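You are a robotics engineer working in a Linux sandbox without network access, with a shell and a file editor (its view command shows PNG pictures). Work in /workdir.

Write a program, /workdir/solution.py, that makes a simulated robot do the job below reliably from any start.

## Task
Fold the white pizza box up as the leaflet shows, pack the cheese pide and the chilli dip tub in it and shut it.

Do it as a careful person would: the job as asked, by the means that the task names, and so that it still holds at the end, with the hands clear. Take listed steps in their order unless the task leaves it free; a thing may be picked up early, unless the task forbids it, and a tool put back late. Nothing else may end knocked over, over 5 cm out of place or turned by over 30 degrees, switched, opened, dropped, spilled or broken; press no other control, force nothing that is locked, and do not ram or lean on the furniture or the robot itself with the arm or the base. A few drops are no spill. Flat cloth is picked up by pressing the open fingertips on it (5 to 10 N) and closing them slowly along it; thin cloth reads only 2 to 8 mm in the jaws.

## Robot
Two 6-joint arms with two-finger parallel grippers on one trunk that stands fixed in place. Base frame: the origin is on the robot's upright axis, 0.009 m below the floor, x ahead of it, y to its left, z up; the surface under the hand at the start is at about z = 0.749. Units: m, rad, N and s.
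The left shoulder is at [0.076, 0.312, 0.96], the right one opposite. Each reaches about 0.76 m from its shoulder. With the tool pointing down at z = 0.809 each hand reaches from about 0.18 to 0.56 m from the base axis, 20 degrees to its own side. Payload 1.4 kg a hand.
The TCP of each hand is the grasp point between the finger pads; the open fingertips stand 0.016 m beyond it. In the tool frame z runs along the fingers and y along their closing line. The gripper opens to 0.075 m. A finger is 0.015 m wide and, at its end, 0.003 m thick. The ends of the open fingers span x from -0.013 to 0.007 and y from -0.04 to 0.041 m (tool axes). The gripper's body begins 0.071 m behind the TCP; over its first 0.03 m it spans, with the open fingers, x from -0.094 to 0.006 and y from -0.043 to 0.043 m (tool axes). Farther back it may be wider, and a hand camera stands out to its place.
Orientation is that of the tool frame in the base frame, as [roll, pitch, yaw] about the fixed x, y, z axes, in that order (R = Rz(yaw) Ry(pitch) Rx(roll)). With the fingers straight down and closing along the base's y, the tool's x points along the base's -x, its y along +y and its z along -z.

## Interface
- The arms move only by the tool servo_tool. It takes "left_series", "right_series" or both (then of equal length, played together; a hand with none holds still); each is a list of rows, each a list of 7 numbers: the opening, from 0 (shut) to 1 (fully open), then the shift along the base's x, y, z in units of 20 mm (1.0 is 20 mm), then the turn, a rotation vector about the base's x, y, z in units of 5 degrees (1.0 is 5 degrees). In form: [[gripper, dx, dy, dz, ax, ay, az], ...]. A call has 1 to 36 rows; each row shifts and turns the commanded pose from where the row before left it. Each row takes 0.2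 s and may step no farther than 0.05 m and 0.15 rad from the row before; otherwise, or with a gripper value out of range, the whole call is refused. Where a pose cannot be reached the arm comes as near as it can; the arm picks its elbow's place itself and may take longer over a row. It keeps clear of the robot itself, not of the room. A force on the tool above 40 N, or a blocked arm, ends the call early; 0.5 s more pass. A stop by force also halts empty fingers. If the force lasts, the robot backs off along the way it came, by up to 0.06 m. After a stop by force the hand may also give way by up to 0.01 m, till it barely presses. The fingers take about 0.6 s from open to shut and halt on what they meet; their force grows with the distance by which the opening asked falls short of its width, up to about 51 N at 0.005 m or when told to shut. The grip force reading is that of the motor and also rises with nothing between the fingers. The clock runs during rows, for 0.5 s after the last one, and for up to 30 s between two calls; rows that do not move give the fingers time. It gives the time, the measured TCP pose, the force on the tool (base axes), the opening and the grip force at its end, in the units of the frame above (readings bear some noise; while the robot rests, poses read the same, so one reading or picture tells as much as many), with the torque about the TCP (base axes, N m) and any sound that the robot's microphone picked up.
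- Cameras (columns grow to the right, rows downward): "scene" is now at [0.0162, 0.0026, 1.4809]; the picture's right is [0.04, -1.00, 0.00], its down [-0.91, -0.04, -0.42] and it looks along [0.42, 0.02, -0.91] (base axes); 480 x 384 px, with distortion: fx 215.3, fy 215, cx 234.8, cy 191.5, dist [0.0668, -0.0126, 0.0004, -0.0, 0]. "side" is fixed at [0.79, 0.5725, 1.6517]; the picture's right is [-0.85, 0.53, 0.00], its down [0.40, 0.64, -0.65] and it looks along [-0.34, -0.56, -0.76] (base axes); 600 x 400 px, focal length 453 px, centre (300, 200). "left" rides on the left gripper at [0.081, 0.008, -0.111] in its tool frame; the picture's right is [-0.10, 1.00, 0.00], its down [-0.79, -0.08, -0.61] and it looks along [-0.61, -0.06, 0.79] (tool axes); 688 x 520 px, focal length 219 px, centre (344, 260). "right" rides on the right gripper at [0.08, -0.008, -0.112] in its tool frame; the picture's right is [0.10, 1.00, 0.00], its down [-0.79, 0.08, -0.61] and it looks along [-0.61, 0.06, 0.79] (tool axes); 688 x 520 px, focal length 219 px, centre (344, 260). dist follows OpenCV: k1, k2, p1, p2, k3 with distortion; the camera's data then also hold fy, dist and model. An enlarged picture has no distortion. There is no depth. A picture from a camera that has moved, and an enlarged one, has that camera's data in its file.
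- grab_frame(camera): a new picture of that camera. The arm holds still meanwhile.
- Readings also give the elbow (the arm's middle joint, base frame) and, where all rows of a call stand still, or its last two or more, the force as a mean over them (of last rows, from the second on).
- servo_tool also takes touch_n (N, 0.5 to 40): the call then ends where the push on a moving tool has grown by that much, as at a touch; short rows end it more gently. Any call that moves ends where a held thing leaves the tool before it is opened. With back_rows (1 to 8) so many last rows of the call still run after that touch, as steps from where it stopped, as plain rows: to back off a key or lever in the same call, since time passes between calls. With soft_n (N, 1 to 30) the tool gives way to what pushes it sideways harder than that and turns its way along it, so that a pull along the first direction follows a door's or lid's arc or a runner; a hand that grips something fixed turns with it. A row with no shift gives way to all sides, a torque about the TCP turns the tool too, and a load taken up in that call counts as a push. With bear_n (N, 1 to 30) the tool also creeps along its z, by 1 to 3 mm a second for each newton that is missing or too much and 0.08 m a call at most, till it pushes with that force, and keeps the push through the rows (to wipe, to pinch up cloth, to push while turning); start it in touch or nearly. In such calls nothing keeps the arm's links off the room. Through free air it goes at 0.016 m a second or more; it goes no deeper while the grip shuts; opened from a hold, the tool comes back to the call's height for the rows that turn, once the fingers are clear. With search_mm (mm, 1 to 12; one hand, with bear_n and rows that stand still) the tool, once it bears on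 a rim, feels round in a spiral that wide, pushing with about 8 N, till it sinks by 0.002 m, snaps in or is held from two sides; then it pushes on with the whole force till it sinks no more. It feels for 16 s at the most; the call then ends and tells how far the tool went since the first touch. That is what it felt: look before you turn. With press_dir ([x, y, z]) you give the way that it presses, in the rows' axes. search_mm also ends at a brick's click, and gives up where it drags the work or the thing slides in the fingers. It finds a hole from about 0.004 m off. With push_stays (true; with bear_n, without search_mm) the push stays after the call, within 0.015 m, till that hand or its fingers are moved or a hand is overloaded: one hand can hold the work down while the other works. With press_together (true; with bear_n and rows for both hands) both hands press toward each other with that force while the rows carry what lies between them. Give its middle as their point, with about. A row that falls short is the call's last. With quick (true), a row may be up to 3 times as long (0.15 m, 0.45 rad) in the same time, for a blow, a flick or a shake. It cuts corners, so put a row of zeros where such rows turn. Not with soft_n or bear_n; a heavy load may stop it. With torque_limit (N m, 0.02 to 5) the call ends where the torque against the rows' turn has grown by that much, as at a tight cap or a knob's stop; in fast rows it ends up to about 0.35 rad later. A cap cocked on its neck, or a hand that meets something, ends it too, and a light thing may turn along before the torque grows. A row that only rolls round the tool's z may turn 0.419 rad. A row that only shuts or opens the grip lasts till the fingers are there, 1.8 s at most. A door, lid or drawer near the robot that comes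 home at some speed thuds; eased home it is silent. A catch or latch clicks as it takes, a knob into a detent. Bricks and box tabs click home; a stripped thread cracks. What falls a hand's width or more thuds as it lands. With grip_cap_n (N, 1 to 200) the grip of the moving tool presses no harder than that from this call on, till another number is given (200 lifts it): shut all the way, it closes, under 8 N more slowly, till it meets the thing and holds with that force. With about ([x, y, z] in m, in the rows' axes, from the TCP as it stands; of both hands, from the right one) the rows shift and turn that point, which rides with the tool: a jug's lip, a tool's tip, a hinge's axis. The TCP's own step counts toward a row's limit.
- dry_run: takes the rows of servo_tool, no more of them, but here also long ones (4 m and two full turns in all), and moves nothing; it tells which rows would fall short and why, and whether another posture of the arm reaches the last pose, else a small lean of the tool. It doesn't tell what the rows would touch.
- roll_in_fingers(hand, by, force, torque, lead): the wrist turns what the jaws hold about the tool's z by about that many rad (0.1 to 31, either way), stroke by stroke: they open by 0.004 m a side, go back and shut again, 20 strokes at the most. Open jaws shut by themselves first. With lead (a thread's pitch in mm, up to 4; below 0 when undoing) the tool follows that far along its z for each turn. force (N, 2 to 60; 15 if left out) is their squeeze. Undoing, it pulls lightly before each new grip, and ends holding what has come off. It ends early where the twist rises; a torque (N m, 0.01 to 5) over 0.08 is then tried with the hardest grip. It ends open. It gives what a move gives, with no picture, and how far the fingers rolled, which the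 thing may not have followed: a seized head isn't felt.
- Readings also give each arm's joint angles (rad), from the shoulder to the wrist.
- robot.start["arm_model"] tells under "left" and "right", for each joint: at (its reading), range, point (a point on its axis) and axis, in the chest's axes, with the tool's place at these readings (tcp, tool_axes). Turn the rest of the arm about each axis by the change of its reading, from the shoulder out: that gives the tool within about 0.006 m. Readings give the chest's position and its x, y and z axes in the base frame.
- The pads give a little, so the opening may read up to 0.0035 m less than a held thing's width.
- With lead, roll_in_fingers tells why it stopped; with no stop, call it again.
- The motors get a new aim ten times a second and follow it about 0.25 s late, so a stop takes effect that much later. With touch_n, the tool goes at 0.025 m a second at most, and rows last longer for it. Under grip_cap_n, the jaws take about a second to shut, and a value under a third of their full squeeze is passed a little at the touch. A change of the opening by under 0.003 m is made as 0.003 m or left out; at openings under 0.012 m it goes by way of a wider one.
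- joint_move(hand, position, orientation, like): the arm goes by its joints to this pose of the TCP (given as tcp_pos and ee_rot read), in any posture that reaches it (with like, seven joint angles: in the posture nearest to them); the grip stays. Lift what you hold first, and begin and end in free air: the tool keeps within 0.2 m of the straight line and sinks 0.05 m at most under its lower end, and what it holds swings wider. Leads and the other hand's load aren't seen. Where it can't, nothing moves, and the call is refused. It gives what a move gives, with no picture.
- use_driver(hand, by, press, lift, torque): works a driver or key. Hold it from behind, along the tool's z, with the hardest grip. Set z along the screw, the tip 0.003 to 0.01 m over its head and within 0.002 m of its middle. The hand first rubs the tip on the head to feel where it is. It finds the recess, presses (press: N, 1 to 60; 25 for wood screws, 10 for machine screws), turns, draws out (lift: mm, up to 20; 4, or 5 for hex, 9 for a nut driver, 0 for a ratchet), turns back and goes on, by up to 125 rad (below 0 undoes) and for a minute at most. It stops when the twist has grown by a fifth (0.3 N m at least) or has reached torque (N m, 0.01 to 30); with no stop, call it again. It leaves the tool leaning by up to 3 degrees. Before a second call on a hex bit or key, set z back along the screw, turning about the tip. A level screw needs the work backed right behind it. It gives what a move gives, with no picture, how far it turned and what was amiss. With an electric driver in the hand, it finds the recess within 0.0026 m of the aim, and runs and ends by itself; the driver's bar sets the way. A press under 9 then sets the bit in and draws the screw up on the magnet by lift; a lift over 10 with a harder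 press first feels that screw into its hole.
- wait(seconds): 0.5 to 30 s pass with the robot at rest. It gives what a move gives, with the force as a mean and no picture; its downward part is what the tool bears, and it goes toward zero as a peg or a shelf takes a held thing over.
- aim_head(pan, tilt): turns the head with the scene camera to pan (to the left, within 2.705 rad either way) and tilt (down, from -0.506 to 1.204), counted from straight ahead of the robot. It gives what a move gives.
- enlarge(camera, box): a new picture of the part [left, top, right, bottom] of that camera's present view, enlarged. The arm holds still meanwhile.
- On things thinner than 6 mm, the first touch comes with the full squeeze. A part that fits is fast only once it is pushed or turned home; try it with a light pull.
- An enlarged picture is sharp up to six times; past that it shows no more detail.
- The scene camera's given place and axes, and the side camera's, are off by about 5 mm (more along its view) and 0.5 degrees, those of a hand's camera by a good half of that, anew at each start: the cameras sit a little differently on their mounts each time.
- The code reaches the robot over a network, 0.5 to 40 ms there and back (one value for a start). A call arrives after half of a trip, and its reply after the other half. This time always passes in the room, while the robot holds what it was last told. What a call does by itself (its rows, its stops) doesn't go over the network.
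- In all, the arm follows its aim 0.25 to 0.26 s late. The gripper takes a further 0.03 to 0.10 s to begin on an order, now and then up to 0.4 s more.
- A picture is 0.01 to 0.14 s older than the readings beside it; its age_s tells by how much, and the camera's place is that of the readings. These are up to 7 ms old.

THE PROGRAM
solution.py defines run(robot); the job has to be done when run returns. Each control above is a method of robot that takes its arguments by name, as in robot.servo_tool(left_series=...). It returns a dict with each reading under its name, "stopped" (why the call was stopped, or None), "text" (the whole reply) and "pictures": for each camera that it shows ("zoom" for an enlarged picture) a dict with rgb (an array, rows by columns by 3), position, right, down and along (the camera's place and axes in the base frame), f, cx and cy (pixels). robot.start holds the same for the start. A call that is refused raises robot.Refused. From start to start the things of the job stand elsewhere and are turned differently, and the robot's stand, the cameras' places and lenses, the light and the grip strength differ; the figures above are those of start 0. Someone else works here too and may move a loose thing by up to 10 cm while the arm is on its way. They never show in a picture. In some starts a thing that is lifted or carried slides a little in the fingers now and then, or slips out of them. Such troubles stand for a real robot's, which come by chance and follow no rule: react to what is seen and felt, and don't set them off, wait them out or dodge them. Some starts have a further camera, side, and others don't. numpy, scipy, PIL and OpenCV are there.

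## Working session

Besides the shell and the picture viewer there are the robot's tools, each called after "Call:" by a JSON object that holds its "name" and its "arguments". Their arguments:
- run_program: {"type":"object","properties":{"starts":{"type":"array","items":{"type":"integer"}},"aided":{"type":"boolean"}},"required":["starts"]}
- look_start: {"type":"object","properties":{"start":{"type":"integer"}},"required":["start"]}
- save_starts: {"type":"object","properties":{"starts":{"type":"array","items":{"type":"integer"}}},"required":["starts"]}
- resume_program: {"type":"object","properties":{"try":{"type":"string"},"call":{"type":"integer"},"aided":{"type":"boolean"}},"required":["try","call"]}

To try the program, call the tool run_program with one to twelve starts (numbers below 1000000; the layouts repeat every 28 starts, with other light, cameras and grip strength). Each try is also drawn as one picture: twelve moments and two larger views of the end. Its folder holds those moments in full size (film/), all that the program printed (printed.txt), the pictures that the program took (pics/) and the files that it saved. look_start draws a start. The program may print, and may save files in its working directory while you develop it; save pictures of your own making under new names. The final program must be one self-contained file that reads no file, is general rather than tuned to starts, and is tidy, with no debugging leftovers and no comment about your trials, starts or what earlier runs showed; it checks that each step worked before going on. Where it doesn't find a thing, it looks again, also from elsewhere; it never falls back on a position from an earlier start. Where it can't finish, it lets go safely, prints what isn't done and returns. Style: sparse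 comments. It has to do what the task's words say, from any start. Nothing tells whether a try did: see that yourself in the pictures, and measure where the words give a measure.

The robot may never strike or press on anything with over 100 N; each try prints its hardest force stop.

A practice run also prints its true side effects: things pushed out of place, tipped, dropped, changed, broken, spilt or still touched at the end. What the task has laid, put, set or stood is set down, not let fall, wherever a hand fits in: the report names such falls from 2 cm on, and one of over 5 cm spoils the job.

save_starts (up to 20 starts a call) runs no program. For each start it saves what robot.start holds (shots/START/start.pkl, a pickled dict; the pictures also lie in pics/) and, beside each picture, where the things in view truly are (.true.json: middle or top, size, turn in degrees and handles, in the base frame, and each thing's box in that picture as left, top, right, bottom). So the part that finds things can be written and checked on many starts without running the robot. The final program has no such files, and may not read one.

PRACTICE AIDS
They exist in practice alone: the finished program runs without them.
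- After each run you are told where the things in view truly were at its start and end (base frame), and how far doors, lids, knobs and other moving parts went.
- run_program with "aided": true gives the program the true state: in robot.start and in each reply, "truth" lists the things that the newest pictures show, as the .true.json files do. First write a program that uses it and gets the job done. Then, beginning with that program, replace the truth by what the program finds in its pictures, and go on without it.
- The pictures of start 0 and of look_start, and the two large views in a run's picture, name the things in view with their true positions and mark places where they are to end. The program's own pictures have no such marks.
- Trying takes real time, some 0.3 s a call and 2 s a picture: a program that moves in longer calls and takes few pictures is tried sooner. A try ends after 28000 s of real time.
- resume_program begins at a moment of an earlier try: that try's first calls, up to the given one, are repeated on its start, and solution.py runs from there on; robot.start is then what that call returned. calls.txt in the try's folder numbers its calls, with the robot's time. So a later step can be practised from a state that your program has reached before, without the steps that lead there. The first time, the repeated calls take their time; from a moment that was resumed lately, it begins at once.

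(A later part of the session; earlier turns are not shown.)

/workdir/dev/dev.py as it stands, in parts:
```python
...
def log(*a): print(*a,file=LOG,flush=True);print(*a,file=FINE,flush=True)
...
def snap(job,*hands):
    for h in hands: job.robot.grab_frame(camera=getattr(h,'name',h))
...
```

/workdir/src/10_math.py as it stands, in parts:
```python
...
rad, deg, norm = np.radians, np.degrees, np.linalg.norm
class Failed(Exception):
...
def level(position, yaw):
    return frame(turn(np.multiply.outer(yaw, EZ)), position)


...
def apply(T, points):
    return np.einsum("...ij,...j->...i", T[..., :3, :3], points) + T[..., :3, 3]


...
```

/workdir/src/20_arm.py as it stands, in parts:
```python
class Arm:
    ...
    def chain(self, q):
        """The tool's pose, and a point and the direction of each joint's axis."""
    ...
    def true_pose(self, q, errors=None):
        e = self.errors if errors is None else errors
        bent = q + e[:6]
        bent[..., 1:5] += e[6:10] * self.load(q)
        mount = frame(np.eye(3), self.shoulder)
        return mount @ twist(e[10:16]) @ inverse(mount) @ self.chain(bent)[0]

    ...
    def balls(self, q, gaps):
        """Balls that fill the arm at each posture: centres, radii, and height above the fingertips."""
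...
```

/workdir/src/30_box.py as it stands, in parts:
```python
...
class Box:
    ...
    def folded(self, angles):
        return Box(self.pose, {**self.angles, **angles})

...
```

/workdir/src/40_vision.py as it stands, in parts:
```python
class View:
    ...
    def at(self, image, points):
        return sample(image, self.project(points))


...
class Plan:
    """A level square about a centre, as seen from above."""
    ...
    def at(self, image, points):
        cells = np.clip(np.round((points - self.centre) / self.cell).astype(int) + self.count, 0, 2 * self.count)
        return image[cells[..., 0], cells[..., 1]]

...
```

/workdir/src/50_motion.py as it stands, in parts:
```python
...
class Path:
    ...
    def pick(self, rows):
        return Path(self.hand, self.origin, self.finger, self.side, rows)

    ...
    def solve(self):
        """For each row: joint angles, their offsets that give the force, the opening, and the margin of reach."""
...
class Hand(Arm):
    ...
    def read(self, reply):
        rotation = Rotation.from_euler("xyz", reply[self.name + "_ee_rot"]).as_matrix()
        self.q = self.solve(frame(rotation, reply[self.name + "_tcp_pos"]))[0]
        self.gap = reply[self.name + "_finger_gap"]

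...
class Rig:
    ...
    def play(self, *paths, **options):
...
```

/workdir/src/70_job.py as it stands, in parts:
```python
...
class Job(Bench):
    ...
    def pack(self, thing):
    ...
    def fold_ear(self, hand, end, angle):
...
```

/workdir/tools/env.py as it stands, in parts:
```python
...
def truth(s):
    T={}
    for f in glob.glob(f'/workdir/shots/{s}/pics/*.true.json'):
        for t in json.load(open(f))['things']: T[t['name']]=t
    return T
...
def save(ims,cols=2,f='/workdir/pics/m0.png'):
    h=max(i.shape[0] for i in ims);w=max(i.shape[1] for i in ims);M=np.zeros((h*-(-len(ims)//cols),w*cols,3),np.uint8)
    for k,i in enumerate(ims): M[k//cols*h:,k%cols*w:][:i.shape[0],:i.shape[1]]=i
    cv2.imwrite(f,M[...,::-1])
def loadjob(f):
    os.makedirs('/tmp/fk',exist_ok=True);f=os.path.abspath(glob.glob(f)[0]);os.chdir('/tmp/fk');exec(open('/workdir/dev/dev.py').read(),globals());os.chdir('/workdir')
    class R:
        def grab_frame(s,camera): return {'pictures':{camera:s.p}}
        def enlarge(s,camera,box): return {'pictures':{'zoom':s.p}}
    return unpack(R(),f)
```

```bash
cd /workdir && cat src/40_vision.py dev/dev.py; cat tools/sum tools/seg tools/build tools/final tools/ed.py tools/env.py
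```

```text
class View:
    """A picture and the camera that took it."""

    def __init__(self, picture, correction=np.eye(4), gains=(1, 1, 1)):
        axes = turn(rotvec(np.array([picture["right"], picture["down"], picture["along"]]).T))
        self.given = frame(axes, picture["position"])
        self.pose = correction @ self.given
        self.focal = np.array([picture["f"], picture.get("fy", picture["f"])])
        self.middle = np.array([picture["cx"], picture["cy"]])
        self.distortion = picture.get("dist", [0] * 5)
        self.rgb = cv2.GaussianBlur(np.asarray(picture["rgb"], np.float32), (0, 0), 0.7) * np.float32(gains) + 8
        r, g, b = self.rgb.transpose(2, 0, 1)
        self.greenness = np.clip(1 - np.maximum(r, b) / g, 0, 0.25)
        greenish = (self.greenness > 0.06) & (g > 1.15 * b) & (g > 30)
        usual = np.median(np.r_[self.greenness[greenish], 0.12])
        self.green = (greenish & (self.greenness > 0.45 * usual)).astype(np.float32)
        self.card = ((self.rgb.min(2) > 0.68 * self.rgb.max(2)) & (b > 40)) * (1 - self.green)
        self.white = self.card * (b > 85)
        self.paleness = np.log(b) - 2 * self.greenness
        brown = cv2.morphologyEx(cv2.GaussianBlur(np.log(r / b), (0, 0), 0.8), cv2.MORPH_TOPHAT, np.ones((7, 7)))
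        self.cuts = cv2.dilate(np.clip(brown / 0.06 - 0.5, 0, 1), np.ones((2, 2)))

    @property
    def eye(self):
        return self.pose[:3, 3]

    def project(self, points):
        p = (points - self.eye) @ self.pose[:3, :3]
        xy = np.clip(p[..., :2] / np.maximum(p[..., 2:], 1e-3), -1.7, 1.7)
        r2 = dot(xy, xy)[..., None]
        k1, k2, _, _, k3 = self.distortion
        return self.middle + self.focal * xy * (1 + k1 * r2 + k2 * r2 ** 2 + k3 * r2 ** 3)

    def at(self, image, points):
        return sample(image, self.project(points))


def sample(image, pixels):
    if not pixels.size:
        return np.zeros(pixels.shape[:-1] + image.shape[2:])
    grid = (pixels - 0.5).astype(np.float32).reshape(-1, pixels.shape[-2], 2)
    return cv2.remap(image, grid, None, cv2.INTER_LINEAR).reshape(pixels.shape[:-1] + image.shape[2:])


def edge_pixels(view, box, skip=()):
    """The box's outline in a view: index, place, pixel, and outward direction in the picture."""
    index, points, out = box.outline(view.eye, skip)
    pixels = view.project(points)
    along = view.project(points + 0.001 * np.cross(out, box.frames[EDGE_OWNER[index], :3, 2])) - pixels
    normal = unit(along[:, ::-1] * [-1, 1])
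    return index, points, pixels, normal * np.sign(dot(normal, view.project(points + 0.001 * out) - pixels))[:, None]


def edge_profiles(view, pixels, normal, offsets):
    """How sharply card ends at these offsets from each pixel."""
    n = normal[:, None]
    line = pixels[:, None] + n * offsets[:, None]
    inside = ((line > 5) & (line < np.array(view.white.shape[::-1]) - 5)).all(-1)
    step = sample(view.paleness, line - n) - sample(view.paleness, line + n)
    step *= sample(view.rgb[..., 2].copy(), line) / (sample(view.rgb[..., 2].copy(), line - 2.5 * n) + 1)
    step = np.maximum(step, 2 * (sample(view.greenness, line + n) - sample(view.greenness, line - n)))
    return step * inside * (sample(view.card, line - 2.5 * n) > 0.5)


Fit = namedtuple("Fit", "box doubt share count")


def fit_box(view, box, spread, free=(), reaches=(8, 5, 3, 2, 2), skip=()):
    """Lay the box's outline on the edges in the view. Spread: how far its pose may be off; free: panels to turn."""
    spreads = np.r_[spread, [rad(10) * (name in free) for name in NAMES]]
    x, first = np.zeros(len(spreads)), box
    for reach in reaches:
        pivots = apply(box.frames, np.array([p.pivot for p in PANELS.values()]))
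        axes = np.einsum("nij,nj->ni", box.frames[:, :3, :3], [p.axis for p in PANELS.values()])
        offsets = np.arange(-reach, reach + 0.01, 0.25)
        index, points, pixels, normal = edge_pixels(view, box, skip)
        step = edge_profiles(view, pixels, normal, offsets)
        misses = offsets[(step * (1 - 0.3 * (offsets / reach) ** 2)).argmax(1)]
        good = (step.max(1) > 0.08) & (abs(misses) < reach)
        pull = np.stack([dot(view.project(points + 1e-4 * e) - pixels, normal) for e in np.eye(3)], 1) / 1e-4
        swing = dot(np.cross(axes, points[:, None] - pivots), pull[:, None]) * CARRIED.T[EDGE_OWNER[index]]
        slopes, misses = np.c_[pull, np.cross(points - box.centre, pull), swing][good], misses[good]
        J, change = slopes * spreads, np.zeros(len(x))
        for scale in np.geomspace(reach, reach / 5, 5):
            trust = 1 / (1 + ((misses - J @ change) / scale) ** 2) / max(1, reach / 3) ** 2
            change = np.linalg.solve(J.T * trust @ J + np.eye(len(x)), J.T * trust @ misses - x)
        x += change
        moved = x * spreads
        box = Box(nudged(first.pose, moved), {name: first[name] + a for name, a in zip(NAMES, deg(moved[6:]))})
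    count = (abs(misses - J @ change) < 1).sum()
    doubt = inverse(slopes.T * trust @ slopes + np.diag(np.r_[[0.1] * 6, spreads[6:] + 1e-5] ** -2))
    return Fit(box, doubt[:6, :6], count / max(len(index), 1), count)


class Plan:
    """A level square about a centre, as seen from above."""

    def __init__(self, view, centre, half, cell):
        self.centre, self.cell, self.count = np.array(centre), cell, int(half / cell)
        self.points = self.centre + self.patch(half)
        self.rgb, self.green, self.white = (view.at(image, self.points) for image in (view.rgb, view.green, view.white))

    def patch(self, half):
        n = int(half / self.cell)
        return self.cell * np.moveaxis(np.mgrid[-n:n + 1, -n:n + 1, :1], 0, -1)[:, :, 0]

    def at(self, image, points):
        cells = np.clip(np.round((points - self.centre) / self.cell).astype(int) + self.count, 0, 2 * self.count)
        return image[cells[..., 0], cells[..., 1]]

    def distance_to(self, mask):
        outside, inside = (cv2.distanceTransform(m.astype(np.uint8), cv2.DIST_L2, 5) for m in (~mask, mask))
        return self.cell * (np.minimum(outside, 1e3) - np.minimum(inside, 1e3))

    def match(self, layers, yaws=(0,)):
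        """The best sum of (image, template) pairs over all places and yaws: score and pose."""
        best = (-np.inf,)
        for yaw in yaws:
            score = 0
            for image, template in layers:
                spin = cv2.getRotationMatrix2D((len(template) // 2,) * 2, float(yaw), 1)
                template = cv2.warpAffine(np.float32(template), spin, template.shape)
                score += cv2.filter2D(np.float32(image), -1, template, borderType=cv2.BORDER_CONSTANT)
            best = max(best, (score.max(), np.unravel_index(score.argmax(), score.shape), yaw))
        return best[0], level(self.points[best[1]], rad(best[2]))


def mean_over(mask):
    return mask / mask.sum()


def covers(points, grow=0.0):
    return np.any([within(p.corners, points, grow) for p in PANELS.values()], axis=0)


def whole_table(view, height):
    return Plan(view, (0.4, 0, height), 0.72, 0.004)


def find_blank(view, height):
    plan = whole_table(view, height)
    patch = plan.patch(0.33)
    card = covers(patch, 0.001)
    shape = np.where(plan.distance_to(card) < -0.025, 0.3, 2.0 * card - covers(patch, 0.025))
    return Box(plan.match([(plan.white - plan.green, shape)], range(0, 360, 4))[1])


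def find_tub(plan):
    """The pose of the tub, a red label in a white ring, if the plan shows it."""
    r, g, b = plan.rgb.transpose(2, 0, 1) + 1
    red = np.clip(4 * (r - g) / r - 0.6, 0, 1) * (g - b < 0.2 * r) * (r > 60)
    radius = norm(plan.patch(0.036), axis=-1)
    label, ring, around = (mean_over((radius >= a) & (radius < b)) for a, b in mm((0, 16), (17, 24), (25, 35)))
    score, pose = plan.match([(red, label - ring), (plan.white, ring - label - 0.2 * around), (plan.green, -label - ring)])
    return pose if score > 0.6 else None


def find_pide(plan):
    """The pose of the pide, a boat of yellow cheese in a darker crust, if the plan shows it."""
    r, g, b = plan.rgb.transpose(2, 0, 1) + 1
    warm = (b < 0.8 * r) & (g < 1.05 * r) & (g > 1.15 * b) & (r > 50)
    x, y, _ = np.moveaxis(plan.patch(0.1), -1, 0) / MM
    cheese, inner, outer = (abs(y) / width + (x / length) ** 2 < 1 for length, width in ((70, 15), (76, 18), (95, 27)))
    cheese, crust = mean_over(cheese), mean_over(outer & ~inner)
    score, pose = plan.match([(np.where(warm, g / r, 0.4), cheese), (np.where(warm, g / r, 1.1), -crust)], np.arange(0, 180, 1.25 * plan.cell / MM))
    return pose if score > (0.08 if plan.cell < 0.002 else 0.025) else None


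def white_balance(view, box):
    colours = view.at(view.rgb, box.cloud())[view.at(view.white, box.cloud()) > 0.9] - 8
    colour = np.median(colours, 0) if len(colours) > 50 else np.ones(3)
    return colour.mean() / colour


def best_move(view, box, moves, blur, skip=()):
    """The one of these moves after which the box's outline has card inside it and table outside it."""
    _, points, _, normal = (column[::3] for column in edge_pixels(view, box, skip))
    pixels = view.project(apply(moves[:, None], points))
    inner, outer = (pixels + s * normal * view.focal / norm(points - view.eye, axis=1)[:, None] for s in (-blur, blur))
    score = dot(sample(view.card, inner), sample(view.green, outer)) - sample(view.green, inner).sum(-1)
    return Box(moves[score.argmax()] @ box.pose, box.angles)


def camera_turns(view, span):
    turns = turn(rad(list(product(np.linspace(-span, span, 7), repeat=3))))
    return frame(turns, view.eye - turns @ view.eye)


def slides(box, span, count):
    steps = np.linspace(-span, span, count)
    x, y, yaw = np.array(list(product(steps, steps, 5 * steps))).T
    return box.pose @ level(np.c_[x, y, 0 * x], yaw) @ inverse(box.pose)


def support(view, box, name):
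    """How well the view bears out this panel and those that hang on it."""
    carried = CARRIED[NAMES.index(name)]
    faces = np.vstack([apply(T, points) for T, points, moves in zip(box.frames, FACE_POINTS, carried) if moves])
    index, _, pixels, normal = edge_pixels(view, box)
    step = edge_profiles(view, pixels, normal, np.arange(-1.5, 1.6, 0.75))
    cuts, points = box.cuts(view.eye)
    edges = (np.clip(step.max(1) / 0.2, 0, 1) - 0.35)[carried[EDGE_OWNER[index]] & ~np.isin(index, cuts)]
    cores = (view.at(view.cuts, points) - 0.35)[carried[EDGE_OWNER[cuts]]]
    return edges.sum() + 2 * cores.sum() - 0.5 * view.at(view.green, faces).sum()


def find_angle(view, box, name, low, high):
    for step in (4.0, 1.5):
        box = max((box.folded({name: angle}) for angle in np.arange(low, high + 0.1, step)), key=lambda b: support(view, b, name))
        low, high = box[name] - 3, box[name] + 3
    return box


def find_box(view, box, ranges):
    """The box near where it was, and the angles of the panels for which ranges are given."""
    spread, fits = [0.01, 0.01, 0, 0, 0, 0.05], []
    guess = best_move(view, box, slides(box, 0.028, 15), 0.004, [name for name, (a, b) in ranges.items() if b - a > 20])
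    for offset in (0, -7, 7, -14, 14):
        box = Box(guess.pose @ level(mm(0, offset, 0), 0.0), guess.angles)
        box = fit_box(view, box, spread, reaches=(5, 3, 2), skip=ranges).box
        for name, span in ranges.items():
            box = find_angle(view, box, name, *span)
        fits.append(fit_box(view, box, spread, ranges, (3, 2, 2)))
        if fits[-1].share > 0.85:
            break
    return max(fits, key=lambda fit: fit.share)


def shows_slit(view, box):
    """Tell if there is the narrow dark slit that a lid leaves behind the front wall once it is down and tucked in."""
    x, y = np.meshgrid(np.arange(-100, 101, 5), np.arange(-78, -44, 0.5))
    light = view.at(view.rgb, apply(box.pose, MM * np.stack([x, y, 0 * x + 48], -1))).max(-1)
    return np.percentile((light[8:-8] / (np.minimum(light[:-16], light[16:]) + 1)).min(0), 80) < 0.62


import pickle,os,time,traceback,json,glob
np.set_printoptions(precision=3,suppress=True,linewidth=200)
LOG=open('log.txt','w');FINE=open('fine.txt','w')
def log(*a): print(*a,file=LOG,flush=True);print(*a,file=FINE,flush=True)
TRUE={'front wall':'front','wall top':'rim','inner wall':'inner','back wall':'back','right lid wing':'right wing','left lid wing':'left wing','lid flap':'flap'}
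def short(n): return ''.join(w[0] for w in n.split()).upper().replace('E','') if ' ' in n else n
class Spy:
    def __init__(s,robot): s.robot=robot;s.start=robot.start;s.Refused=robot.Refused;s.n=0;s.T={};s.note(s.start)
    def note(s,r):
        s.fresh=set()
        if 'time_s' in r: s.r=r
        if 'zoom' in r.get('pictures',{}): s.zoom=r['pictures']['zoom']
        for t in r.get('truth') or []:
            n=t['name'].replace('white pizza box ','');s.T[TRUE.get(n,n)]=t;s.fresh.add(TRUE.get(n,n))
    def __getattr__(s,n):
        def f(**k):
            s.n+=1;r=getattr(s.robot,n)(**k);s.note(r)
            extra=[l for l in r['text'].split('\n') if l and not l.startswith(('left_','right_','chest','head','time_s','left joints allow','right joints allow','stops so'))]
            if extra and n=='servo_tool': log('   !!',s.n,' | '.join(extra)[:260])
            return r
        return f
def state(job):
    T=job.robot.T;b=T.get('white pizza box')
    if not b: return ''
    was=job.__dict__.setdefault('shown',{});a=''
    for n in NAMES:
        if n in T and abs(T[n]['now']-was.get(n,0))>1.9: was[n]=T[n]['now'];a+=f" {short(n)}={T[n]['now']:.0f}"
    p=np.r_[np.array(b['centre'])*1000,b['yaw'],b['tilt']]
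    if abs(p-was.setdefault('box',p)).max()>1.9: a+=f" box+{(p-was['box']).round().astype(int)}";was['box']=p
    return a
def trace(job,paths,i=None):
    out=[]
    for p in paths:
        h=p.hand;r=p.rows[-1 if i is None else min(i,len(p.rows)-1)];M=p.origin[:3,:3]*[p.side,1,1]
        at=(apply(h.pose(),[MM*r.edge,-p.side*p.finger*h.gap/2,FINGERTIP])-p.origin[:3,3])@M/MM
        I=lambda v:' '.join(str(int(x)) for x in np.round(v))
        out.append(f"{h.name[0]}.{r.part} ({I(at)}) e({I(at-r.point)}) F({I(h.force()@M)})"+(f" g{h.gap*1000:.0f}" if abs(h.gap/MM-r.gap)>1 else ''))
    if i is None: log('    ',*out,state(job))
    else:
        keep=dict(job.__dict__.get('shown',{}));print('       ',i,*out,state(job),file=FINE);job.shown=keep
def compare(job,fit,view):
    T=job.robot.T;b=fit.box;t=T.get('white pizza box')
    log('   look',job.robot.n,f"{fit.count}/{len(b.outline(view.eye)[0])}",(b.centre[:2]*1000).round(),round(deg(b.yaw)),((b.centre-t['centre'])[:2]*1000).round() if t else '',*[f"{short(n)}={b[n]:.0f}"+(f"/{T[n]['now']:.0f}"+'?'*(n not in job.robot.fresh) if n in T else '') for n in NAMES if b[n]>10 or T.get(n,{}).get('now',0)>5])
def found(job,thing):
    t=job.robot.T.get({'tub':'chilli dip tub','pide':'cheese pide'}[thing.name]);P=job.places[thing]
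    log('   found',thing.name,(P[:2,3]*1000).round(),round(deg(bearing(P[:3,0]))),*(((P[:2,3]-t['centre'][:2])*1000).round(),t['yaw'],t['tilt']) if t else '')
def keep_look(job,box,ranges):
    pickle.dump((job.robot.zoom,job.correction,job.gains,box.pose,box.angles,ranges,{k:v for k,v in job.robot.T.items()},job.robot.fresh),open(f'look{job.robot.n}.pkl','wb'))
def pack(job):
    d={k:v for k,v in job.__dict__.items() if k not in('robot','hands','left','right')}
    d['places']={k.name:v for k,v in job.places.items()}
    for k,v in d.items():
        if isinstance(v,(Box,View,Plan)): d[k]=('obj',type(v).__name__,v.__dict__)
    return d,[h.__dict__ for h in job.hands],job.robot.n,job.robot.r['time_s']
def unpack(robot,f):
    d,H,n,_=pickle.load(open(f,'rb'));job=Packer.__new__(Packer);job.robot=robot;robot.n=n;job.clicks=0
    def make(c,dd): o=object.__new__(globals()[c]);o.__dict__.update(dd);return o
    for k,v in d.items(): setattr(job,k,make(*v[1:]) if isinstance(v,tuple) and len(v)==3 and isinstance(v[0],str) else v)
    job.places={dict(tub=TUB,pide=PIDE)[k]:v for k,v in d['places'].items()} if 'places' in d else {TUB:level(d['tub']-.032*EZ,0.)}
    job.left,job.right=job.hands=[make('Hand',h) for h in H];return job
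def checkpoint(job,tag):
    pickle.dump(pack(job),open(f'cp{job.robot.n}_{job.robot.r["time_s"]:.0f}.pkl','wb'));log('== CP',job.robot.n,tag,'t',round(job.robot.r['time_s']),'real',round(time.time()-T0))
T0=time.time()
def oops():
    import sys;e=sys.exc_info()[1];log('ERROR',repr(e),[(f.name,f.lineno) for f in traceback.extract_tb(e.__traceback__)[2:]])
def run(robot):
    robot=Spy(robot);t=robot.start['time_s']
    if t>1:
        def d(f):
            _,H,_,tt=pickle.load(open(f,'rb'));return abs(tt-t)*.01+sum(norm(h['q']-np.delete(robot.start[h['name']+'_joint angles'],2)) for h in H)
        f=min([f for f in glob.glob('/workdir/runs/*/cp*.pkl') if abs(float(f[:-4].split('_')[-1])-t)<1.5],key=d);log('resume',f);job=unpack(robot,f)
    else: job=Packer(robot)
    try: script(job,t>1)
    except Exception: oops()
def snap(job,*hands):
    for h in hands: job.robot.grab_frame(camera=getattr(h,'name',h))
TRIED=[]
def numbered(paths):
    TRIED.clear()
    for i,p in enumerate(paths): p.number=i;TRIED.append(p);yield p
def why(room,touching,n=6):
    for p in TRIED[::max(1,len(TRIED)//n)|1]:
        rows=p.rows[::-2];q,push,g,m=p.pick(rows).solve();c,r,h=p.hand.balls(q,g);b=np.maximum(c-p.hand.shoulder-mm(90,0,-75),0);big=9*(h<=touching)
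        D=dict(things=room.tree.query(c)[0]-r-.002+big,table=c[...,2]-room.table-r-.002+big,plate=np.hypot(b[...,0],b[...,2])-r-.016)
        if room.arms: D['arm']=np.min([t.query(c)[0]-r-s-.024 for t,s in room.arms],0)
        w=lambda d:np.unravel_index(d.argmin(),d.shape)
        log('  why',p.number,p.hand.name,*(['reach',round(m.min(),2),rows[m.argmin()].part,q[m.argmin()].round(2)] if m.min()<.1 else []),*[f"{k} {d.min()*1000:.0f} {rows[w(d)[0]].part} h{h[w(d)[1]]*1000:.0f}" for k,d in D.items() if d.min()<.004])
def from_step(job,first,last=None):
    """run work() from the step with this name (nth=..) on"""
    orig=job.achieve;st={'on':False}
    def ach(task,*a,**k):
        st["on"]|=task.endswith(first)
        if st['on'] and last and last in task: raise Failed('stop here')
        if st['on']: orig(task,*a,**k)
    Packer.achieve_=Packer.achieve;orig=job.achieve_;Packer.achieve=lambda s,*a,**k:ach(*a,**k);job.work()
#!/usr/bin/env python3
import sys,glob,re,os
n=sys.argv[1] if sys.argv[1:] else sorted(os.listdir('/workdir/runs'))[-1][:3]
for d in sorted(glob.glob(f'/workdir/runs/{n}_*'),key=lambda d:int(d.split('start')[1])):
    L=open(d+'/log.txt').read().split('\n');cp='';out=[];A={}
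    for l in L:
        if l.startswith('== CP'): cp=l[6:]
        if l.startswith('AGAIN'): out.append('again:'+l[6:].replace('fold the ','').replace('right ','R').replace('left ','L').replace('front ear','F').replace('back ear','B')[:14])
        if l.startswith('ERROR'): out.append('\n    ERR after CP '+cp.split(' t ')[0]+': '+l[6:130]+'\n   ')
        if '!!' in l and 'click' not in l: out.append('['+l.strip()[3:90]+']')
        if 'look' not in l:
            A.update(re.findall(r' (\w+)=(-?\d+)',l))
    print(d.split('_')[-1],'|',cp,'|',*out,'\n     ',' '.join(f'{k}{v}' for k,v in A.items()))
#!/bin/bash
# seg RUN_START 'from' ['to'] [drop] [width]
sed -n "/$2/,${3:+/$3/}$( [ -z "$3" ] && echo '$')p" /workdir/runs/${1%_*}_start${1#*_}/${F:-log}.txt | grep -Ev "${4:-^$}|\.(leave|down|grip|ease).*\) *(g[0-9]+)? *$" | sed 's/  */ /g;s/?//g' | cut -c1-${5:-150}
#!/bin/bash
# dev build: sources + dev shim + script from stdin
cd /workdir; cat src/*.py dev/dev.py - > solution.py; python3 -c "compile(open('solution.py').read(),'s','exec')"
#!/bin/bash
cd /workdir; cat src/*.py | grep -v '#dev$' | cat -s | python3 -c "
import sys,re
s=sys.stdin.read()
s=re.sub(r'\n+(?=(def|class) )','\n\n\n',s)
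s=re.sub(r'(\n    [^\n]*)\n+(?=[A-Za-z])',r'\1\n\n\n',s)
open('solution.py','w').write(s.rstrip()+'\n');compile(s,'s','exec')"
def ed(f,*pairs):
    f='/workdir/'+f if '/' in f else __import__('glob').glob(f'/workdir/src/{f}*')[0];s=open(f).read()
    for a,b in zip(pairs[::2],pairs[1::2]):
        assert s.count(a)==1,(f,s.count(a),a);s=s.replace(a,b)
    open(f,'w').write(s)
def cut(f,a,b,new):
    f=__import__('glob').glob(f'/workdir/src/{f}*')[0];s=open(f).read();assert s.count(a)==1,(s.count(a),a);i=s.index(a);j=s.index(b,i+1) if b else len(s)
    open(f,'w').write(s[:i]+new+s[j:])
import pickle,json,glob,time,sys,os
for f in sorted(glob.glob('/workdir/src/*.py')): exec(compile(open(f).read(),f,'exec'))
np.set_printoptions(precision=2,suppress=True,linewidth=170)
def truth(s):
    T={}
    for f in glob.glob(f'/workdir/shots/{s}/pics/*.true.json'):
        for t in json.load(open(f))['things']: T[t['name']]=t
    return T
def start(s): return pickle.load(open(f'/workdir/shots/{s}/start.pkl','rb'))
def pic(f):
    p=json.load(open(f[:-4]+'.json'));p['rgb']=cv2.imread(f)[...,::-1].copy();return p
def draw(view,box,k=2):
    im=cv2.resize((view.rgb-8).clip(0,255).astype(np.uint8),None,fx=k,fy=k)
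    for u in view.project(box.outline(view.eye)[1])*k: cv2.circle(im,tuple(int(x) for x in u),1,(255,0,0),-1)
    return im
def save(ims,cols=2,f='/workdir/pics/m0.png'):
    h=max(i.shape[0] for i in ims);w=max(i.shape[1] for i in ims);M=np.zeros((h*-(-len(ims)//cols),w*cols,3),np.uint8)
    for k,i in enumerate(ims): M[k//cols*h:,k%cols*w:][:i.shape[0],:i.shape[1]]=i
    cv2.imwrite(f,M[...,::-1])
def loadjob(f):
    os.makedirs('/tmp/fk',exist_ok=True);f=os.path.abspath(glob.glob(f)[0]);os.chdir('/tmp/fk');exec(open('/workdir/dev/dev.py').read(),globals());os.chdir('/workdir')
    class R:
        def grab_frame(s,camera): return {'pictures':{camera:s.p}}
        def enlarge(s,camera,box): return {'pictures':{'zoom':s.p}}
    return unpack(R(),f)
```

```bash
cd /workdir && grep -h -A0 'why' runs/053_start14/log.txt | head -8; grep -h 'why' runs/053_start21/log.txt | head -7; for s in 3 4 9 14 16 20 21 22; do echo $s $(grep -h 'goal' runs/053_start$s/log.txt | tail -1); done; ls runs/053_start14/cp* runs/053_start3/cp*; nproc
```

```text
  why 0 left reach -0.36 fold [0.42 1.22 0.68 1.9  1.38 0.28]
  why 5 right reach -0.24 fold [-0.34  1.18  0.97  1.78  1.91 -0.33]
  why 10 left reach -0.68 ease [0.41 1.47 0.39 2.21 1.3  0.21]
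  why 15 right reach -0.21 fold [-0.33  1.17  0.86  1.75  1.86 -0.36]
  why 20 left reach -0.24 fold [0.45 1.07 1.09 1.78 1.32 0.27]
  why 25 right reach -0.17 fold [-0.32  1.16  0.78  1.71  1.81 -0.39]
--
  why 0 left reach -0.64 ease [0.4  1.47 0.24 2.18 1.36 0.25]
  why 0 left
  why 5 right reach -0.25 ease [-0.34  1.08  1.07  1.78  1.83 -0.28]
  why 10 left reach -0.09 fold [0.49 1.   1.2  1.63 1.22 0.38]
  why 15 right reach -0.21 ease [-0.33  1.06  0.98  1.75  1.78 -0.3 ]
  why 20 left
  why 25 right reach -0.16 ease [-0.32  1.05  0.91  1.69  1.73 -0.32]
  why 0 left reach -0.04 fold [0.47 0.97 1.09 1.58 1.3  0.41]
3 goal [ 0.35 -0.01] -82.0 miss [-7. 9.] -4.0
4 goal [0.36 0. ] -94.0 miss [13. -2.] 3.0
9 goal [0.38 0. ] -89.99999999999999 miss [-2. 1.] -3.0
14 goal [0.38 0. ] -89.99999999999999 miss [-3. -1.] 5.0
16 goal [0.38 0. ] -89.99999999999999 miss [-1. -5.] 4.0
20 goal [0.38 0. ] -89.99999999999999 miss [-6. 4.] -3.0
21 goal [ 0.38 -0.02] -89.99999999999999 miss [-1. 2.] 0.0
22 goal [0.38 0. ] -89.99999999999999 miss [-7. -2.] 4.0
runs/053_start14/cp123_206.pkl
runs/053_start14/cp161_276.pkl
runs/053_start14/cp200_348.pkl
runs/053_start14/cp225_426.pkl
runs/053_start14/cp237_462.pkl
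runs/053_start14/cp262_538.pkl
runs/053_start14/cp286_606.pkl
runs/053_start14/cp297_639.pkl
runs/053_start14/cp340_710.pkl
runs/053_start14/cp4_7.pkl
runs/053_start14/cp66_104.pkl
runs/053_start3/cp126_214.pkl
runs/053_start3/cp165_285.pkl
runs/053_start3/cp206_356.pkl
runs/053_start3/cp231_431.pkl
runs/053_start3/cp255_502.pkl
runs/053_start3/cp4_5.pkl
runs/053_start3/cp66_104.pkl
2
```

```bash
cd /workdir && tools/seg 053_3 'CP.*left side' '' 'sight' 170 | head -70
```

```text
== CP 206 fold the left side t 356 real 395
 plan right 12 #3
 plan left 16 #12
 r.fold (76 -59 29) e(-1 1 1) F(0 1 -1) g2 RF=100
 r.ease (83 -88 29) e(1 1 1) F(-1 0 -2) RF=58
 look 218 420/463 [359. -25.] -78 [-6. 4.] RS=87/87 RF=58/58 LS=85/85
AGAIN fold the right front ear
 plan right 17 #0
 plan left 12 #30
 r.fold (108 -31 27) e(-1 1 1) F(0 0 0) g2 RF=158
 r.ease (85 -64 28) e(0 0 0) F(0 0 0) RF=93
 look 231 409/452 [359. -25.] -78 [-6. 5.] RS=87/87 RF=94/93 LS=85/85
== CP 231 fold the right front ear t 431 real 475
 plan right 15 #0
 plan left 7 #38
 r.fold (90 47 30) e(-1 1 2) F(0 0 -1) g2 RB=124
 r.ease (84 77 28) e(-1 0 0) F(0 0 0) RB=72
 look 243 394/433 [359. -25.] -78 [-6. 5.] RS=87/87 RF=94/93 RB=73/72 LS=85/85
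AGAIN fold the right back ear
 plan right 10 #0
 plan left 6 #98
 r.grip (80 77 27) e(2 0 -1) F(0 0 0) g2 RB=79
 r.fold (104 30 26) e(-2 5 -1) F(1 -1 1) g2 RB=155
 r.ease (78 64 29) e(1 2 1) F(0 0 0) RB=92
 look 255 387/439 [359. -26.] -78 [-7. 4.] RS=87/87 RF=94/93 RB=93/92 LS=85/85
== CP 255 fold the right back ear t 502 real 551
 plan left 6 #4
 plan right 17 #0
 l.fold (87 -94 30) e(1 1 1) F(-1 0 -2) g2 LF=55
 l.ease (98 -105 28) e(1 1 0) F(0 0 0) LF=30
 look 267 391/441 [359. -25.] -78 [-7. 5.] RS=87/87 RF=94/93 RB=93/92 LS=85/85 LF=31/30
AGAIN fold the left front ear
 plan left 6 #4
 plan right 17 #0
 l.fold (84 -91 30) e(0 1 1) F(-1 0 -1) g2 LS=83 LF=60
 l.ease (97 -104 27) e(2 0 -1) F(0 0 1) LF=33
 look 279 377/436 [359. -26.] -78 [-7. 4.] RS=87/87 RF=94/93 RB=93/92 LS=84/84 LF=34/33
AGAIN fold the left front ear
 plan left 10 #4
 plan right 17 #0
 l.fold (85 -93 31) e(-1 -1 1) F(0 0 0) g2 LF=58
 l.ease (98 -105 29) e(1 0 0) F(0 0 0) LF=33
 look 291 375/437 [359. -25.] -77 [-6. 5.] RS=87/87 RF=94/93 RB=93/92 LS=82/82 LF=34/33
AGAIN fold the left front ear
 plan left 6 #4
 plan right 17 #0
 l.grip (99 -105 28) e(0 1 -1) F(1 0 1) g3 LS=79 LF=36
 l.fold (86 -87 31) e(1 1 0) F(-1 0 0) g2 LF=64
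 l.ease (97 -103 30) e(1 0 0) F(0 0 1) LF=36
 look 303 374/438 [359. -25.] -77 [-6. 5.] RS=87/87 RF=94/93 RB=93/92 LS=79/79 LF=36/36
AGAIN fold the left front ear
ERROR Failed('it did not work in 4 tries') [('work', 1705), ('fold', 1664), ('achieve', 1661)]
```

```bash
cd /workdir && cat > /tmp/a.py <<'E'
exec(open('tools/env.py').read())
for s in range(28):
    T=truth(s);n=[k for k in T if 'leaf' in k]
    if not n: print(s,'none');continue
    t=T[n[0]]
    if s==0: print(t)
    P=level(np.array(t['centre']),rad(t['yaw']));c=apply(P,np.array([[a*t['size'][0]/2,b*t['size'][1]/2,0] for a in(1,-1) for b in (1,-1)]))
    print(s,'xmin %.3f y %.2f..%.2f'%(c[:,0].min(),c[:,1].min(),c[:,1].max()),end=' | ')
for f in sorted(glob.glob('runs/05[0-3]*/cp66_*')):
    j=loadjob(f)
    for h in j.hands: print(f[5:17],h.name[0],deg(h.errors[:6]).round(1),(h.errors[6:10]*1000).round(1),(h.errors[10:13]*1000).round(),deg(h.errors[13:16]).round(1))
print(h.limits.T)
E
python3 /tmp/a.py
```

```text
0 none
1 none
2 none
3 none
4 none
5 none
6 none
7 none
8 none
9 none
10 none
11 none
12 none
13 none
14 none
15 none
16 none
17 none
18 none
19 none
20 none
21 none
22 none
23 none
24 none
25 none
26 none
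27 none
053_start14/ l [ 0.  -1.9  1.3 -5.7 -0.7  1.2] [ 2.1 -0.3  7.1 16.6] [-14.  -3.   3.] [ 0.  -0.9 -0. ]
053_start14/ r [ 0.4 -0.7  1.3  1.7 -0.9  3. ] [ 1.7 -0.3  6.7 16.8] [14.  5.  2.] [ 0.6 -1.1 -0. ]
053_start16/ l [-1.2 -0.2  0.4  3.8 -4.4  3.1] [ 0.9  1.   6.1 17.1] [25.  8. -8.] [ 0.2 -0.7  0.1]
053_start16/ r [-0.1  0.   0.9 -2.  -0.3 -3.2] [ 1.1 -0.6  6.5 15. ] [ 0.  2. -5.] [ 0.1 -1.4  0. ]
053_start20/ l [-0.9 -1.1  1.1 -4.3 -3.9 -7.9] [ 1.5  0.8  4.9 14.7] [-13.  -2.  -8.] [ 0.4 -1.   0.1]
053_start20/ r [-0.4 -0.6  0.8  0.5 -2.   0.8] [ 1.3  1.   7.  19. ] [  4.   5. -12.] [ 0.4 -1.3  0. ]
053_start21/ l [ 0.3 -0.4  0.9  1.6  0.9 -2.2] [ 1.2  0.4  6.1 15.9] [25. -8. -4.] [-0.4 -0.8 -0. ]
053_start21/ r [ 0.6 -1.1  1.4 -3.1  1.  -0.2] [ 1.7 -0.3  8.5 16.6] [ 4. -4. -2.] [ 0.2 -1.  -0. ]
053_start22/ l [-0.2 -0.6  1.1  0.5  1.4  0.6] [ 1.6 -0.1  6.8 14.8] [ 0.  4. -6.] [-0.3 -1.2  0. ]
053_start22/ r [-0.2 -1.   1.3  1.9  2.1  0.3] [ 1.3  0.2  7.1 17.8] [14.  5. -7.] [-0.  -0.9  0. ]
053_start3/c l [ 0.2 -1.3  1.  -2.4  0.2  0.1] [ 1.5 -0.1  8.1 11.6] [-11.   4.  10.] [ 0.  -0.5 -0. ]
053_start3/c r [ 1.1 -1.3  1.2  2.1  2.2 -2.1] [ 1.9 -0.5  7.7 17.4] [5. 4. 7.] [ 0.7 -0.6 -0.1]
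053_start4/c l [-0.1 -0.7  0.9  0.3 -1.8  1.6] [ 1.4 -0.1  4.9 15.5] [ 7.  1. -1.] [-0. -1.  0.]
053_start4/c r [-0.5 -0.7  1.3  2.1 -2.   1.4] [ 1.5  0.4  5.9 17.2] [14.  3. -1.] [ 0.3 -1.4  0. ]
053_start9/c l [ 1.  -0.4  0.6  2.1  2.1  3.4] [ 1.   0.8  5.4 15.1] [17. -0. -3.] [-0.4 -0.8 -0.1]
053_start9/c r [ 0.9 -0.3  0.4  2.7  2.6  1.5] [ 0.8  1.4  4.4 13.4] [16. -0. -3.] [-0.1 -0.8 -0.1]
[[-2.583 -1.536  0.035 -1.536  0.035 -2.059]
 [ 3.019  2.059  3.054  1.536  3.107  2.059]]
```

```bash
cd /workdir && cat > /tmp/a.py <<'E'
exec(open('tools/env.py').read())
ims=[]
for f in ('runs/053_start3/cp126*','runs/053_start4/cp[89]*'):
    j=loadjob(f);p=Plan(j.wide,(0.45,0,j.table),0.42,0.002);im=(p.rgb-8).clip(0,255).astype(np.uint8)
    sp=j.plan.at(j.space,p.points);ov=j.plan.at(j.overhang,p.points)
    im[abs(sp)<0.0045]=(255,0,0);im[abs(ov)<.0045]=(0,0,255)
    for x in np.arange(.1,.85,.1): im[int((x-.03)/.002),:30]=(255,255,0)
    ims.append(im[::-1,::-1])
save(ims)
E
python3 /tmp/a.py
```

```text
Traceback (most recent call last):
  File "/tmp/a.py", line 4, in <module>
    j=loadjob(f);p=Plan(j.wide,(0.45,0,j.table),0.42,0.002);im=(p.rgb-8).clip(0,255).astype(np.uint8)
  File "<string>", line 21, in loadjob
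IndexError: list index out of range
```

View /workdir/pics/m0.png

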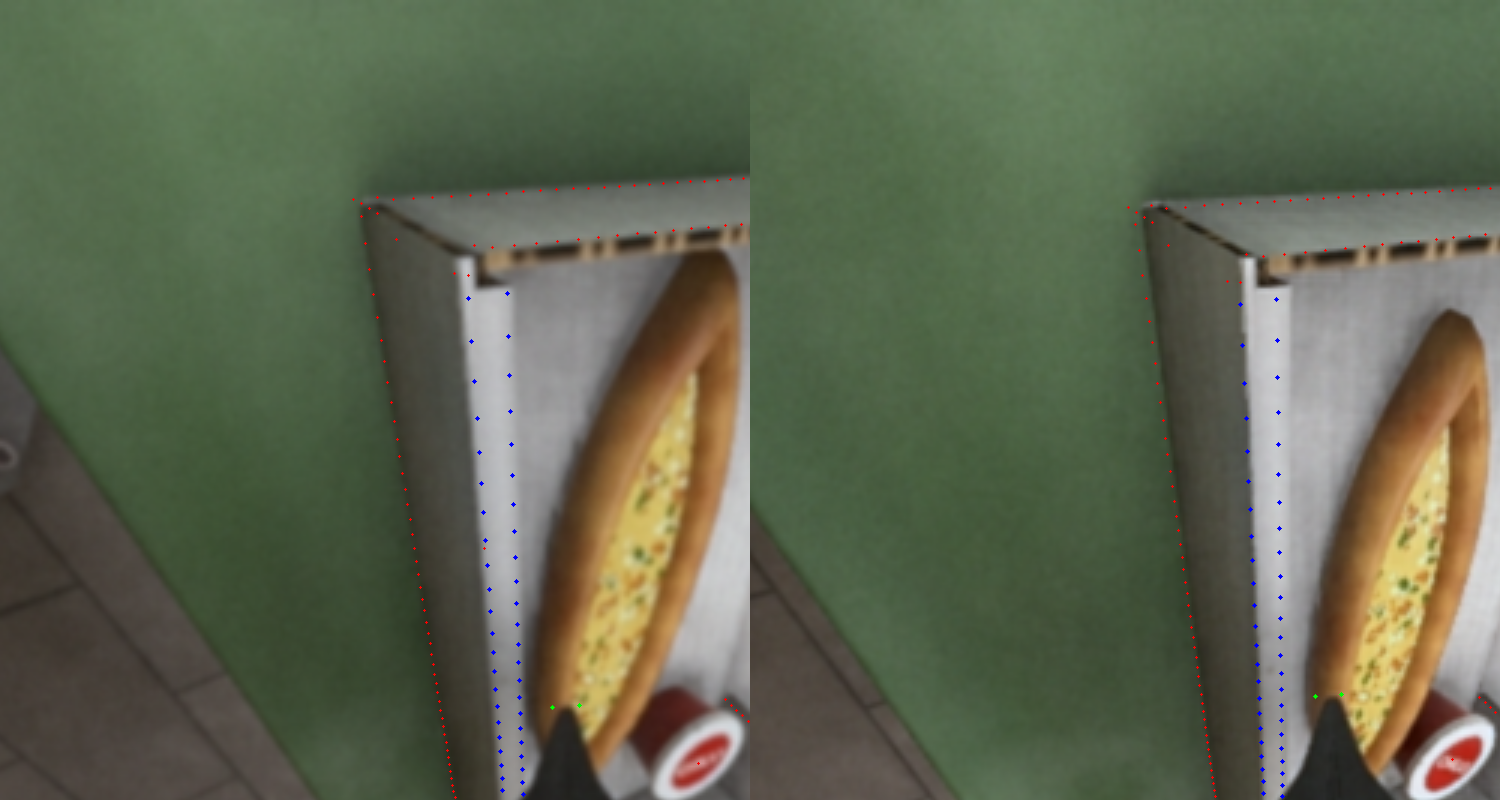

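```bash
cd /workdir && ls runs/053_start4/cp*; sed -i 's/cp\[89\]\*/cp158*/' /tmp/a.py; python3 /tmp/a.py
```

```text
runs/053_start4/cp121_192.pkl
runs/053_start4/cp158_260.pkl
runs/053_start4/cp4_4.pkl
runs/053_start4/cp66_100.pkl
runs/053_start4/cp78_118.pkl
```

View /workdir/pics/m0.png

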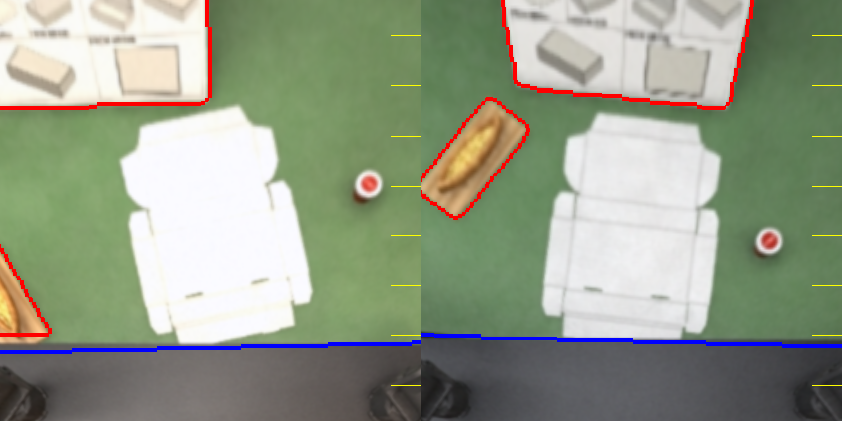

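```bash
cd /workdir && tools/seg 053_4 'CP 158' '' 'sight' 230 | head -40; sed -n '183,187p' runs/053_start4/calls.txt | cut -c1-400; ls runs/053_start4 | head -30; tail -12 runs/053_start4/printed.txt
```

```text
== CP 158 fold the left side t 260 real 306
 plan right 6 #5
 plan left 8 #0
 r.fold (82 -83 29) e(2 0 0) F(-3 1 -2) g2 RS=82 RF=71
 r.ease (92 -102 27) e(1 -1 -2) F(1 0 1) RF=40
 look 170 392/453 [350. -3.] -97 [ 1. -2.] RS=82/83 RF=38/40 LS=84/85
AGAIN fold the right front ear
 plan right 12 #6
 plan left 17 #0
 r.fold (82 -86 31) e(-1 0 -1) F(1 0 0) g2 RF=67
 r.ease (94 -104 29) e(0 -2 -1) F(1 0 2) RF=40
 look 182 385/453 [350. -3.] -97 [ 1. -1.] RS=81/82 RF=40/40 LS=84/85
AGAIN fold the right front ear
 plan right 8 #4
 plan left 17 #0
 !! 186 stopped in row 8 (left hand): the force on the tool passed its limit at 40 N (the readings are from after the stop); the commanded pose is now the measured one
ERROR Failed('the arm stopped short: stopped in row 8 (left hand): the force on the tool passed its limit at 40 N (the readings are from after the stop); the commanded pose is now the measured one') [('fold_ear', 1352), ('play', 7
 look 192 391/453 [350. -1.] -97 [ 1. -2.] RS=81/82 RF=40/40 LS=84/85
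AGAIN fold the right front ear
 plan right 7 #4
 plan left 17 #0
 !! 196 stopped in row 8 (left hand): the force on the tool passed its limit at 40 N (the readings are from after the stop); the commanded pose is now the measured one
ERROR Failed('the arm stopped short: stopped in row 8 (left hand): the force on the tool passed its limit at 40 N (the readings are from after the stop); the commanded pose is now the measured one') [('fold_ear', 1352), ('play', 7
 look 202 388/453 [350. -2.] -97 [ 1. -2.] RS=81/82 RF=34/40 LS=84/85
AGAIN fold the right front ear
ERROR Failed('it did not work in 4 tries') [('work', 1705), ('fold', 1664), ('achieve', 1661)]
183 334.4 s servo_tool
184 335.4 s wait
185 335.4 s grab_frame
186 337.8 s servo_tool
187 339.9 s servo_tool
calls.txt
cp121_192.pkl
cp158_260.pkl
cp4_4.pkl
cp66_100.pkl
cp78_118.pkl
film
film.png
fine.txt
log.txt
look121.pkl
look158.pkl
look170.pkl
look182.pkl
look192.pkl
look202.pkl
look76.pkl
pics
printed.txt
solution.py
Trouble (fold the right front ear): the arm stopped short: stopped in row 8 (left hand): the force on the tool passed its limit at 40 N (the readings are from after the stop); the commanded pose is now the measured one
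Trouble (fold the right front ear): the arm stopped short: stopped in row 8 (left hand): the force on the tool passed its limit at 40 N (the readings are from after the stop); the commanded pose is now the measured one
```

```bash
cd /workdir && cat > /tmp/a.py <<'E'
exec(open('tools/env.py').read())
j=loadjob('runs/053_start4/cp158*');log=print
j.box=j.box.folded({'right front ear':40,'right side':81})
def ap(*p):
    global P;P=p;raise Failed()
j.approach=ap
try: j.fold_ear(j.right,'front',164)
except Failed: pass
w,h=P
qw,pw,gw,_=w['down'].solve();qh,ph,gh,_=h['press'].solve()
print(qw.round(2));print(qh.round(2));print(ph.round(3)[-4:])
cw,rw,hw=j.right.balls(qw[-1:],gw[-1:]);ch,rh,hh=j.left.balls(qh[-1:],gh[-1:])
D=norm(cw[0][:,None]-ch[0],axis=-1)-rw[:,None]-rh;i=np.unravel_index(D.argmin(),D.shape);print(D.min(),i,cw[0][i[0]],ch[0][i[1]])
print(j.left.chain(qh)[0][:,:3,3].round(3)[-5:],j.left.chain(qh+ph)[0][:,:3,3].round(3)[-5:])
print(j.left.true_pose(qh)[-1].round(3),j.right.true_pose(qw)[-1].round(3))
E
python3 /tmp/a.py; ls runs/053_start4/pics | tail -22 | tr '\n' ' '
```

```text
    plan right 8 #4
    plan left 17 #0
[[-0.49  0.25  2.41  0.41  1.95 -1.33]
 [-0.51  0.3   2.43  0.34  1.95 -1.35]
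 [-0.53  0.35  2.44  0.26  1.95 -1.37]]
[[0.7  0.77 1.45 0.91 1.59 0.55]
 [0.7  0.8  1.47 0.87 1.59 0.55]
 [0.7  0.82 1.48 0.83 1.59 0.55]
 [0.7  0.85 1.5  0.79 1.59 0.55]
 [0.7  0.86 1.5  0.77 1.59 0.55]
 [0.7  0.88 1.5  0.75 1.59 0.55]
 [0.7  0.87 1.5  0.75 1.59 0.55]
 [0.7  0.87 1.5  0.76 1.59 0.55]
 [0.7  0.87 1.5  0.76 1.59 0.55]
 [0.7  0.87 1.5  0.76 1.59 0.55]]
[[ 0.     0.021  0.01  -0.015  0.009  0.   ]
 [ 0.     0.041  0.02  -0.031  0.018  0.   ]
 [ 0.     0.062  0.03  -0.046  0.027  0.001]
 [ 0.     0.082  0.04  -0.061  0.035  0.001]]
0.09825463339841413 (np.int64(21), np.int64(52)) [ 0.271 -0.093  0.841] [ 0.356 -0.004  0.839]
[[0.352 0.026 0.752]
 [0.352 0.026 0.753]
 [0.352 0.026 0.753]
 [0.352 0.026 0.754]
 [0.352 0.026 0.754]] [[0.352 0.026 0.752]
 [0.35  0.03  0.742]
 [0.347 0.034 0.733]
 [0.344 0.038 0.723]
 [0.341 0.043 0.714]]
[[-0.993  0.119 -0.     0.354]
 [ 0.119  0.993 -0.     0.027]
 [ 0.    -0.    -1.     0.756]
 [ 0.     0.     0.     1.   ]] [[-0.674  0.728 -0.124  0.238]
 [ 0.673  0.675  0.302 -0.091]
 [ 0.304  0.12  -0.945  0.782]
 [ 0.     0.     0.     1.   ]]
147_zoom.json 147_zoom.png 151_left.json 151_left.png 188_zoom.json 188_zoom.png 192_right.json 192_right.png 202_zoom.json 202_zoom.png 206_right.json 206_right.png 216_zoom.json 216_zoom.png 220_right.json 220_right.png 227_zoom.json 227_zoom.png 231_right.json 231_right.png 238_zoom.json 238_zoom.png 
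```

```bash
cd /workdir && cat >> /tmp/a.py <<'E'
for p in P:
    q,_,g,_=p['start'].solve();p.hand.aim=p.hand.q=q[0];p.hand.opening=g[0]
j.robot.n=185;j.robot.r={'time_s':335.4}
pickle.dump(pack(j),open('runs/053_start4/cp185_335.pkl','wb'))
E
python3 /tmp/a.py >/dev/null; tools/build <<'E'
def script(job,resumed):
    P=[]
    def ap(*p): P.extend(p);raise Failed()
    job.approach=ap
    try: job.fold_ear(job.right,'front',164)
    except Failed: pass
    w,h=P
    def show():
        r=job.robot.r;log(r['left_ft_force'],r['right_ft_force'],r['left_tcp_pos'],r['right_tcp_pos'],r['time_s'])
    show();job.play(w['down']);show();snap(job,'right')
    rows=h['press'].rows
    job.play(h.pick(rows[:6]));show()
    for r in rows[6:]: job.play(h.pick([r]));show()
E
```

```text
(no output)
```

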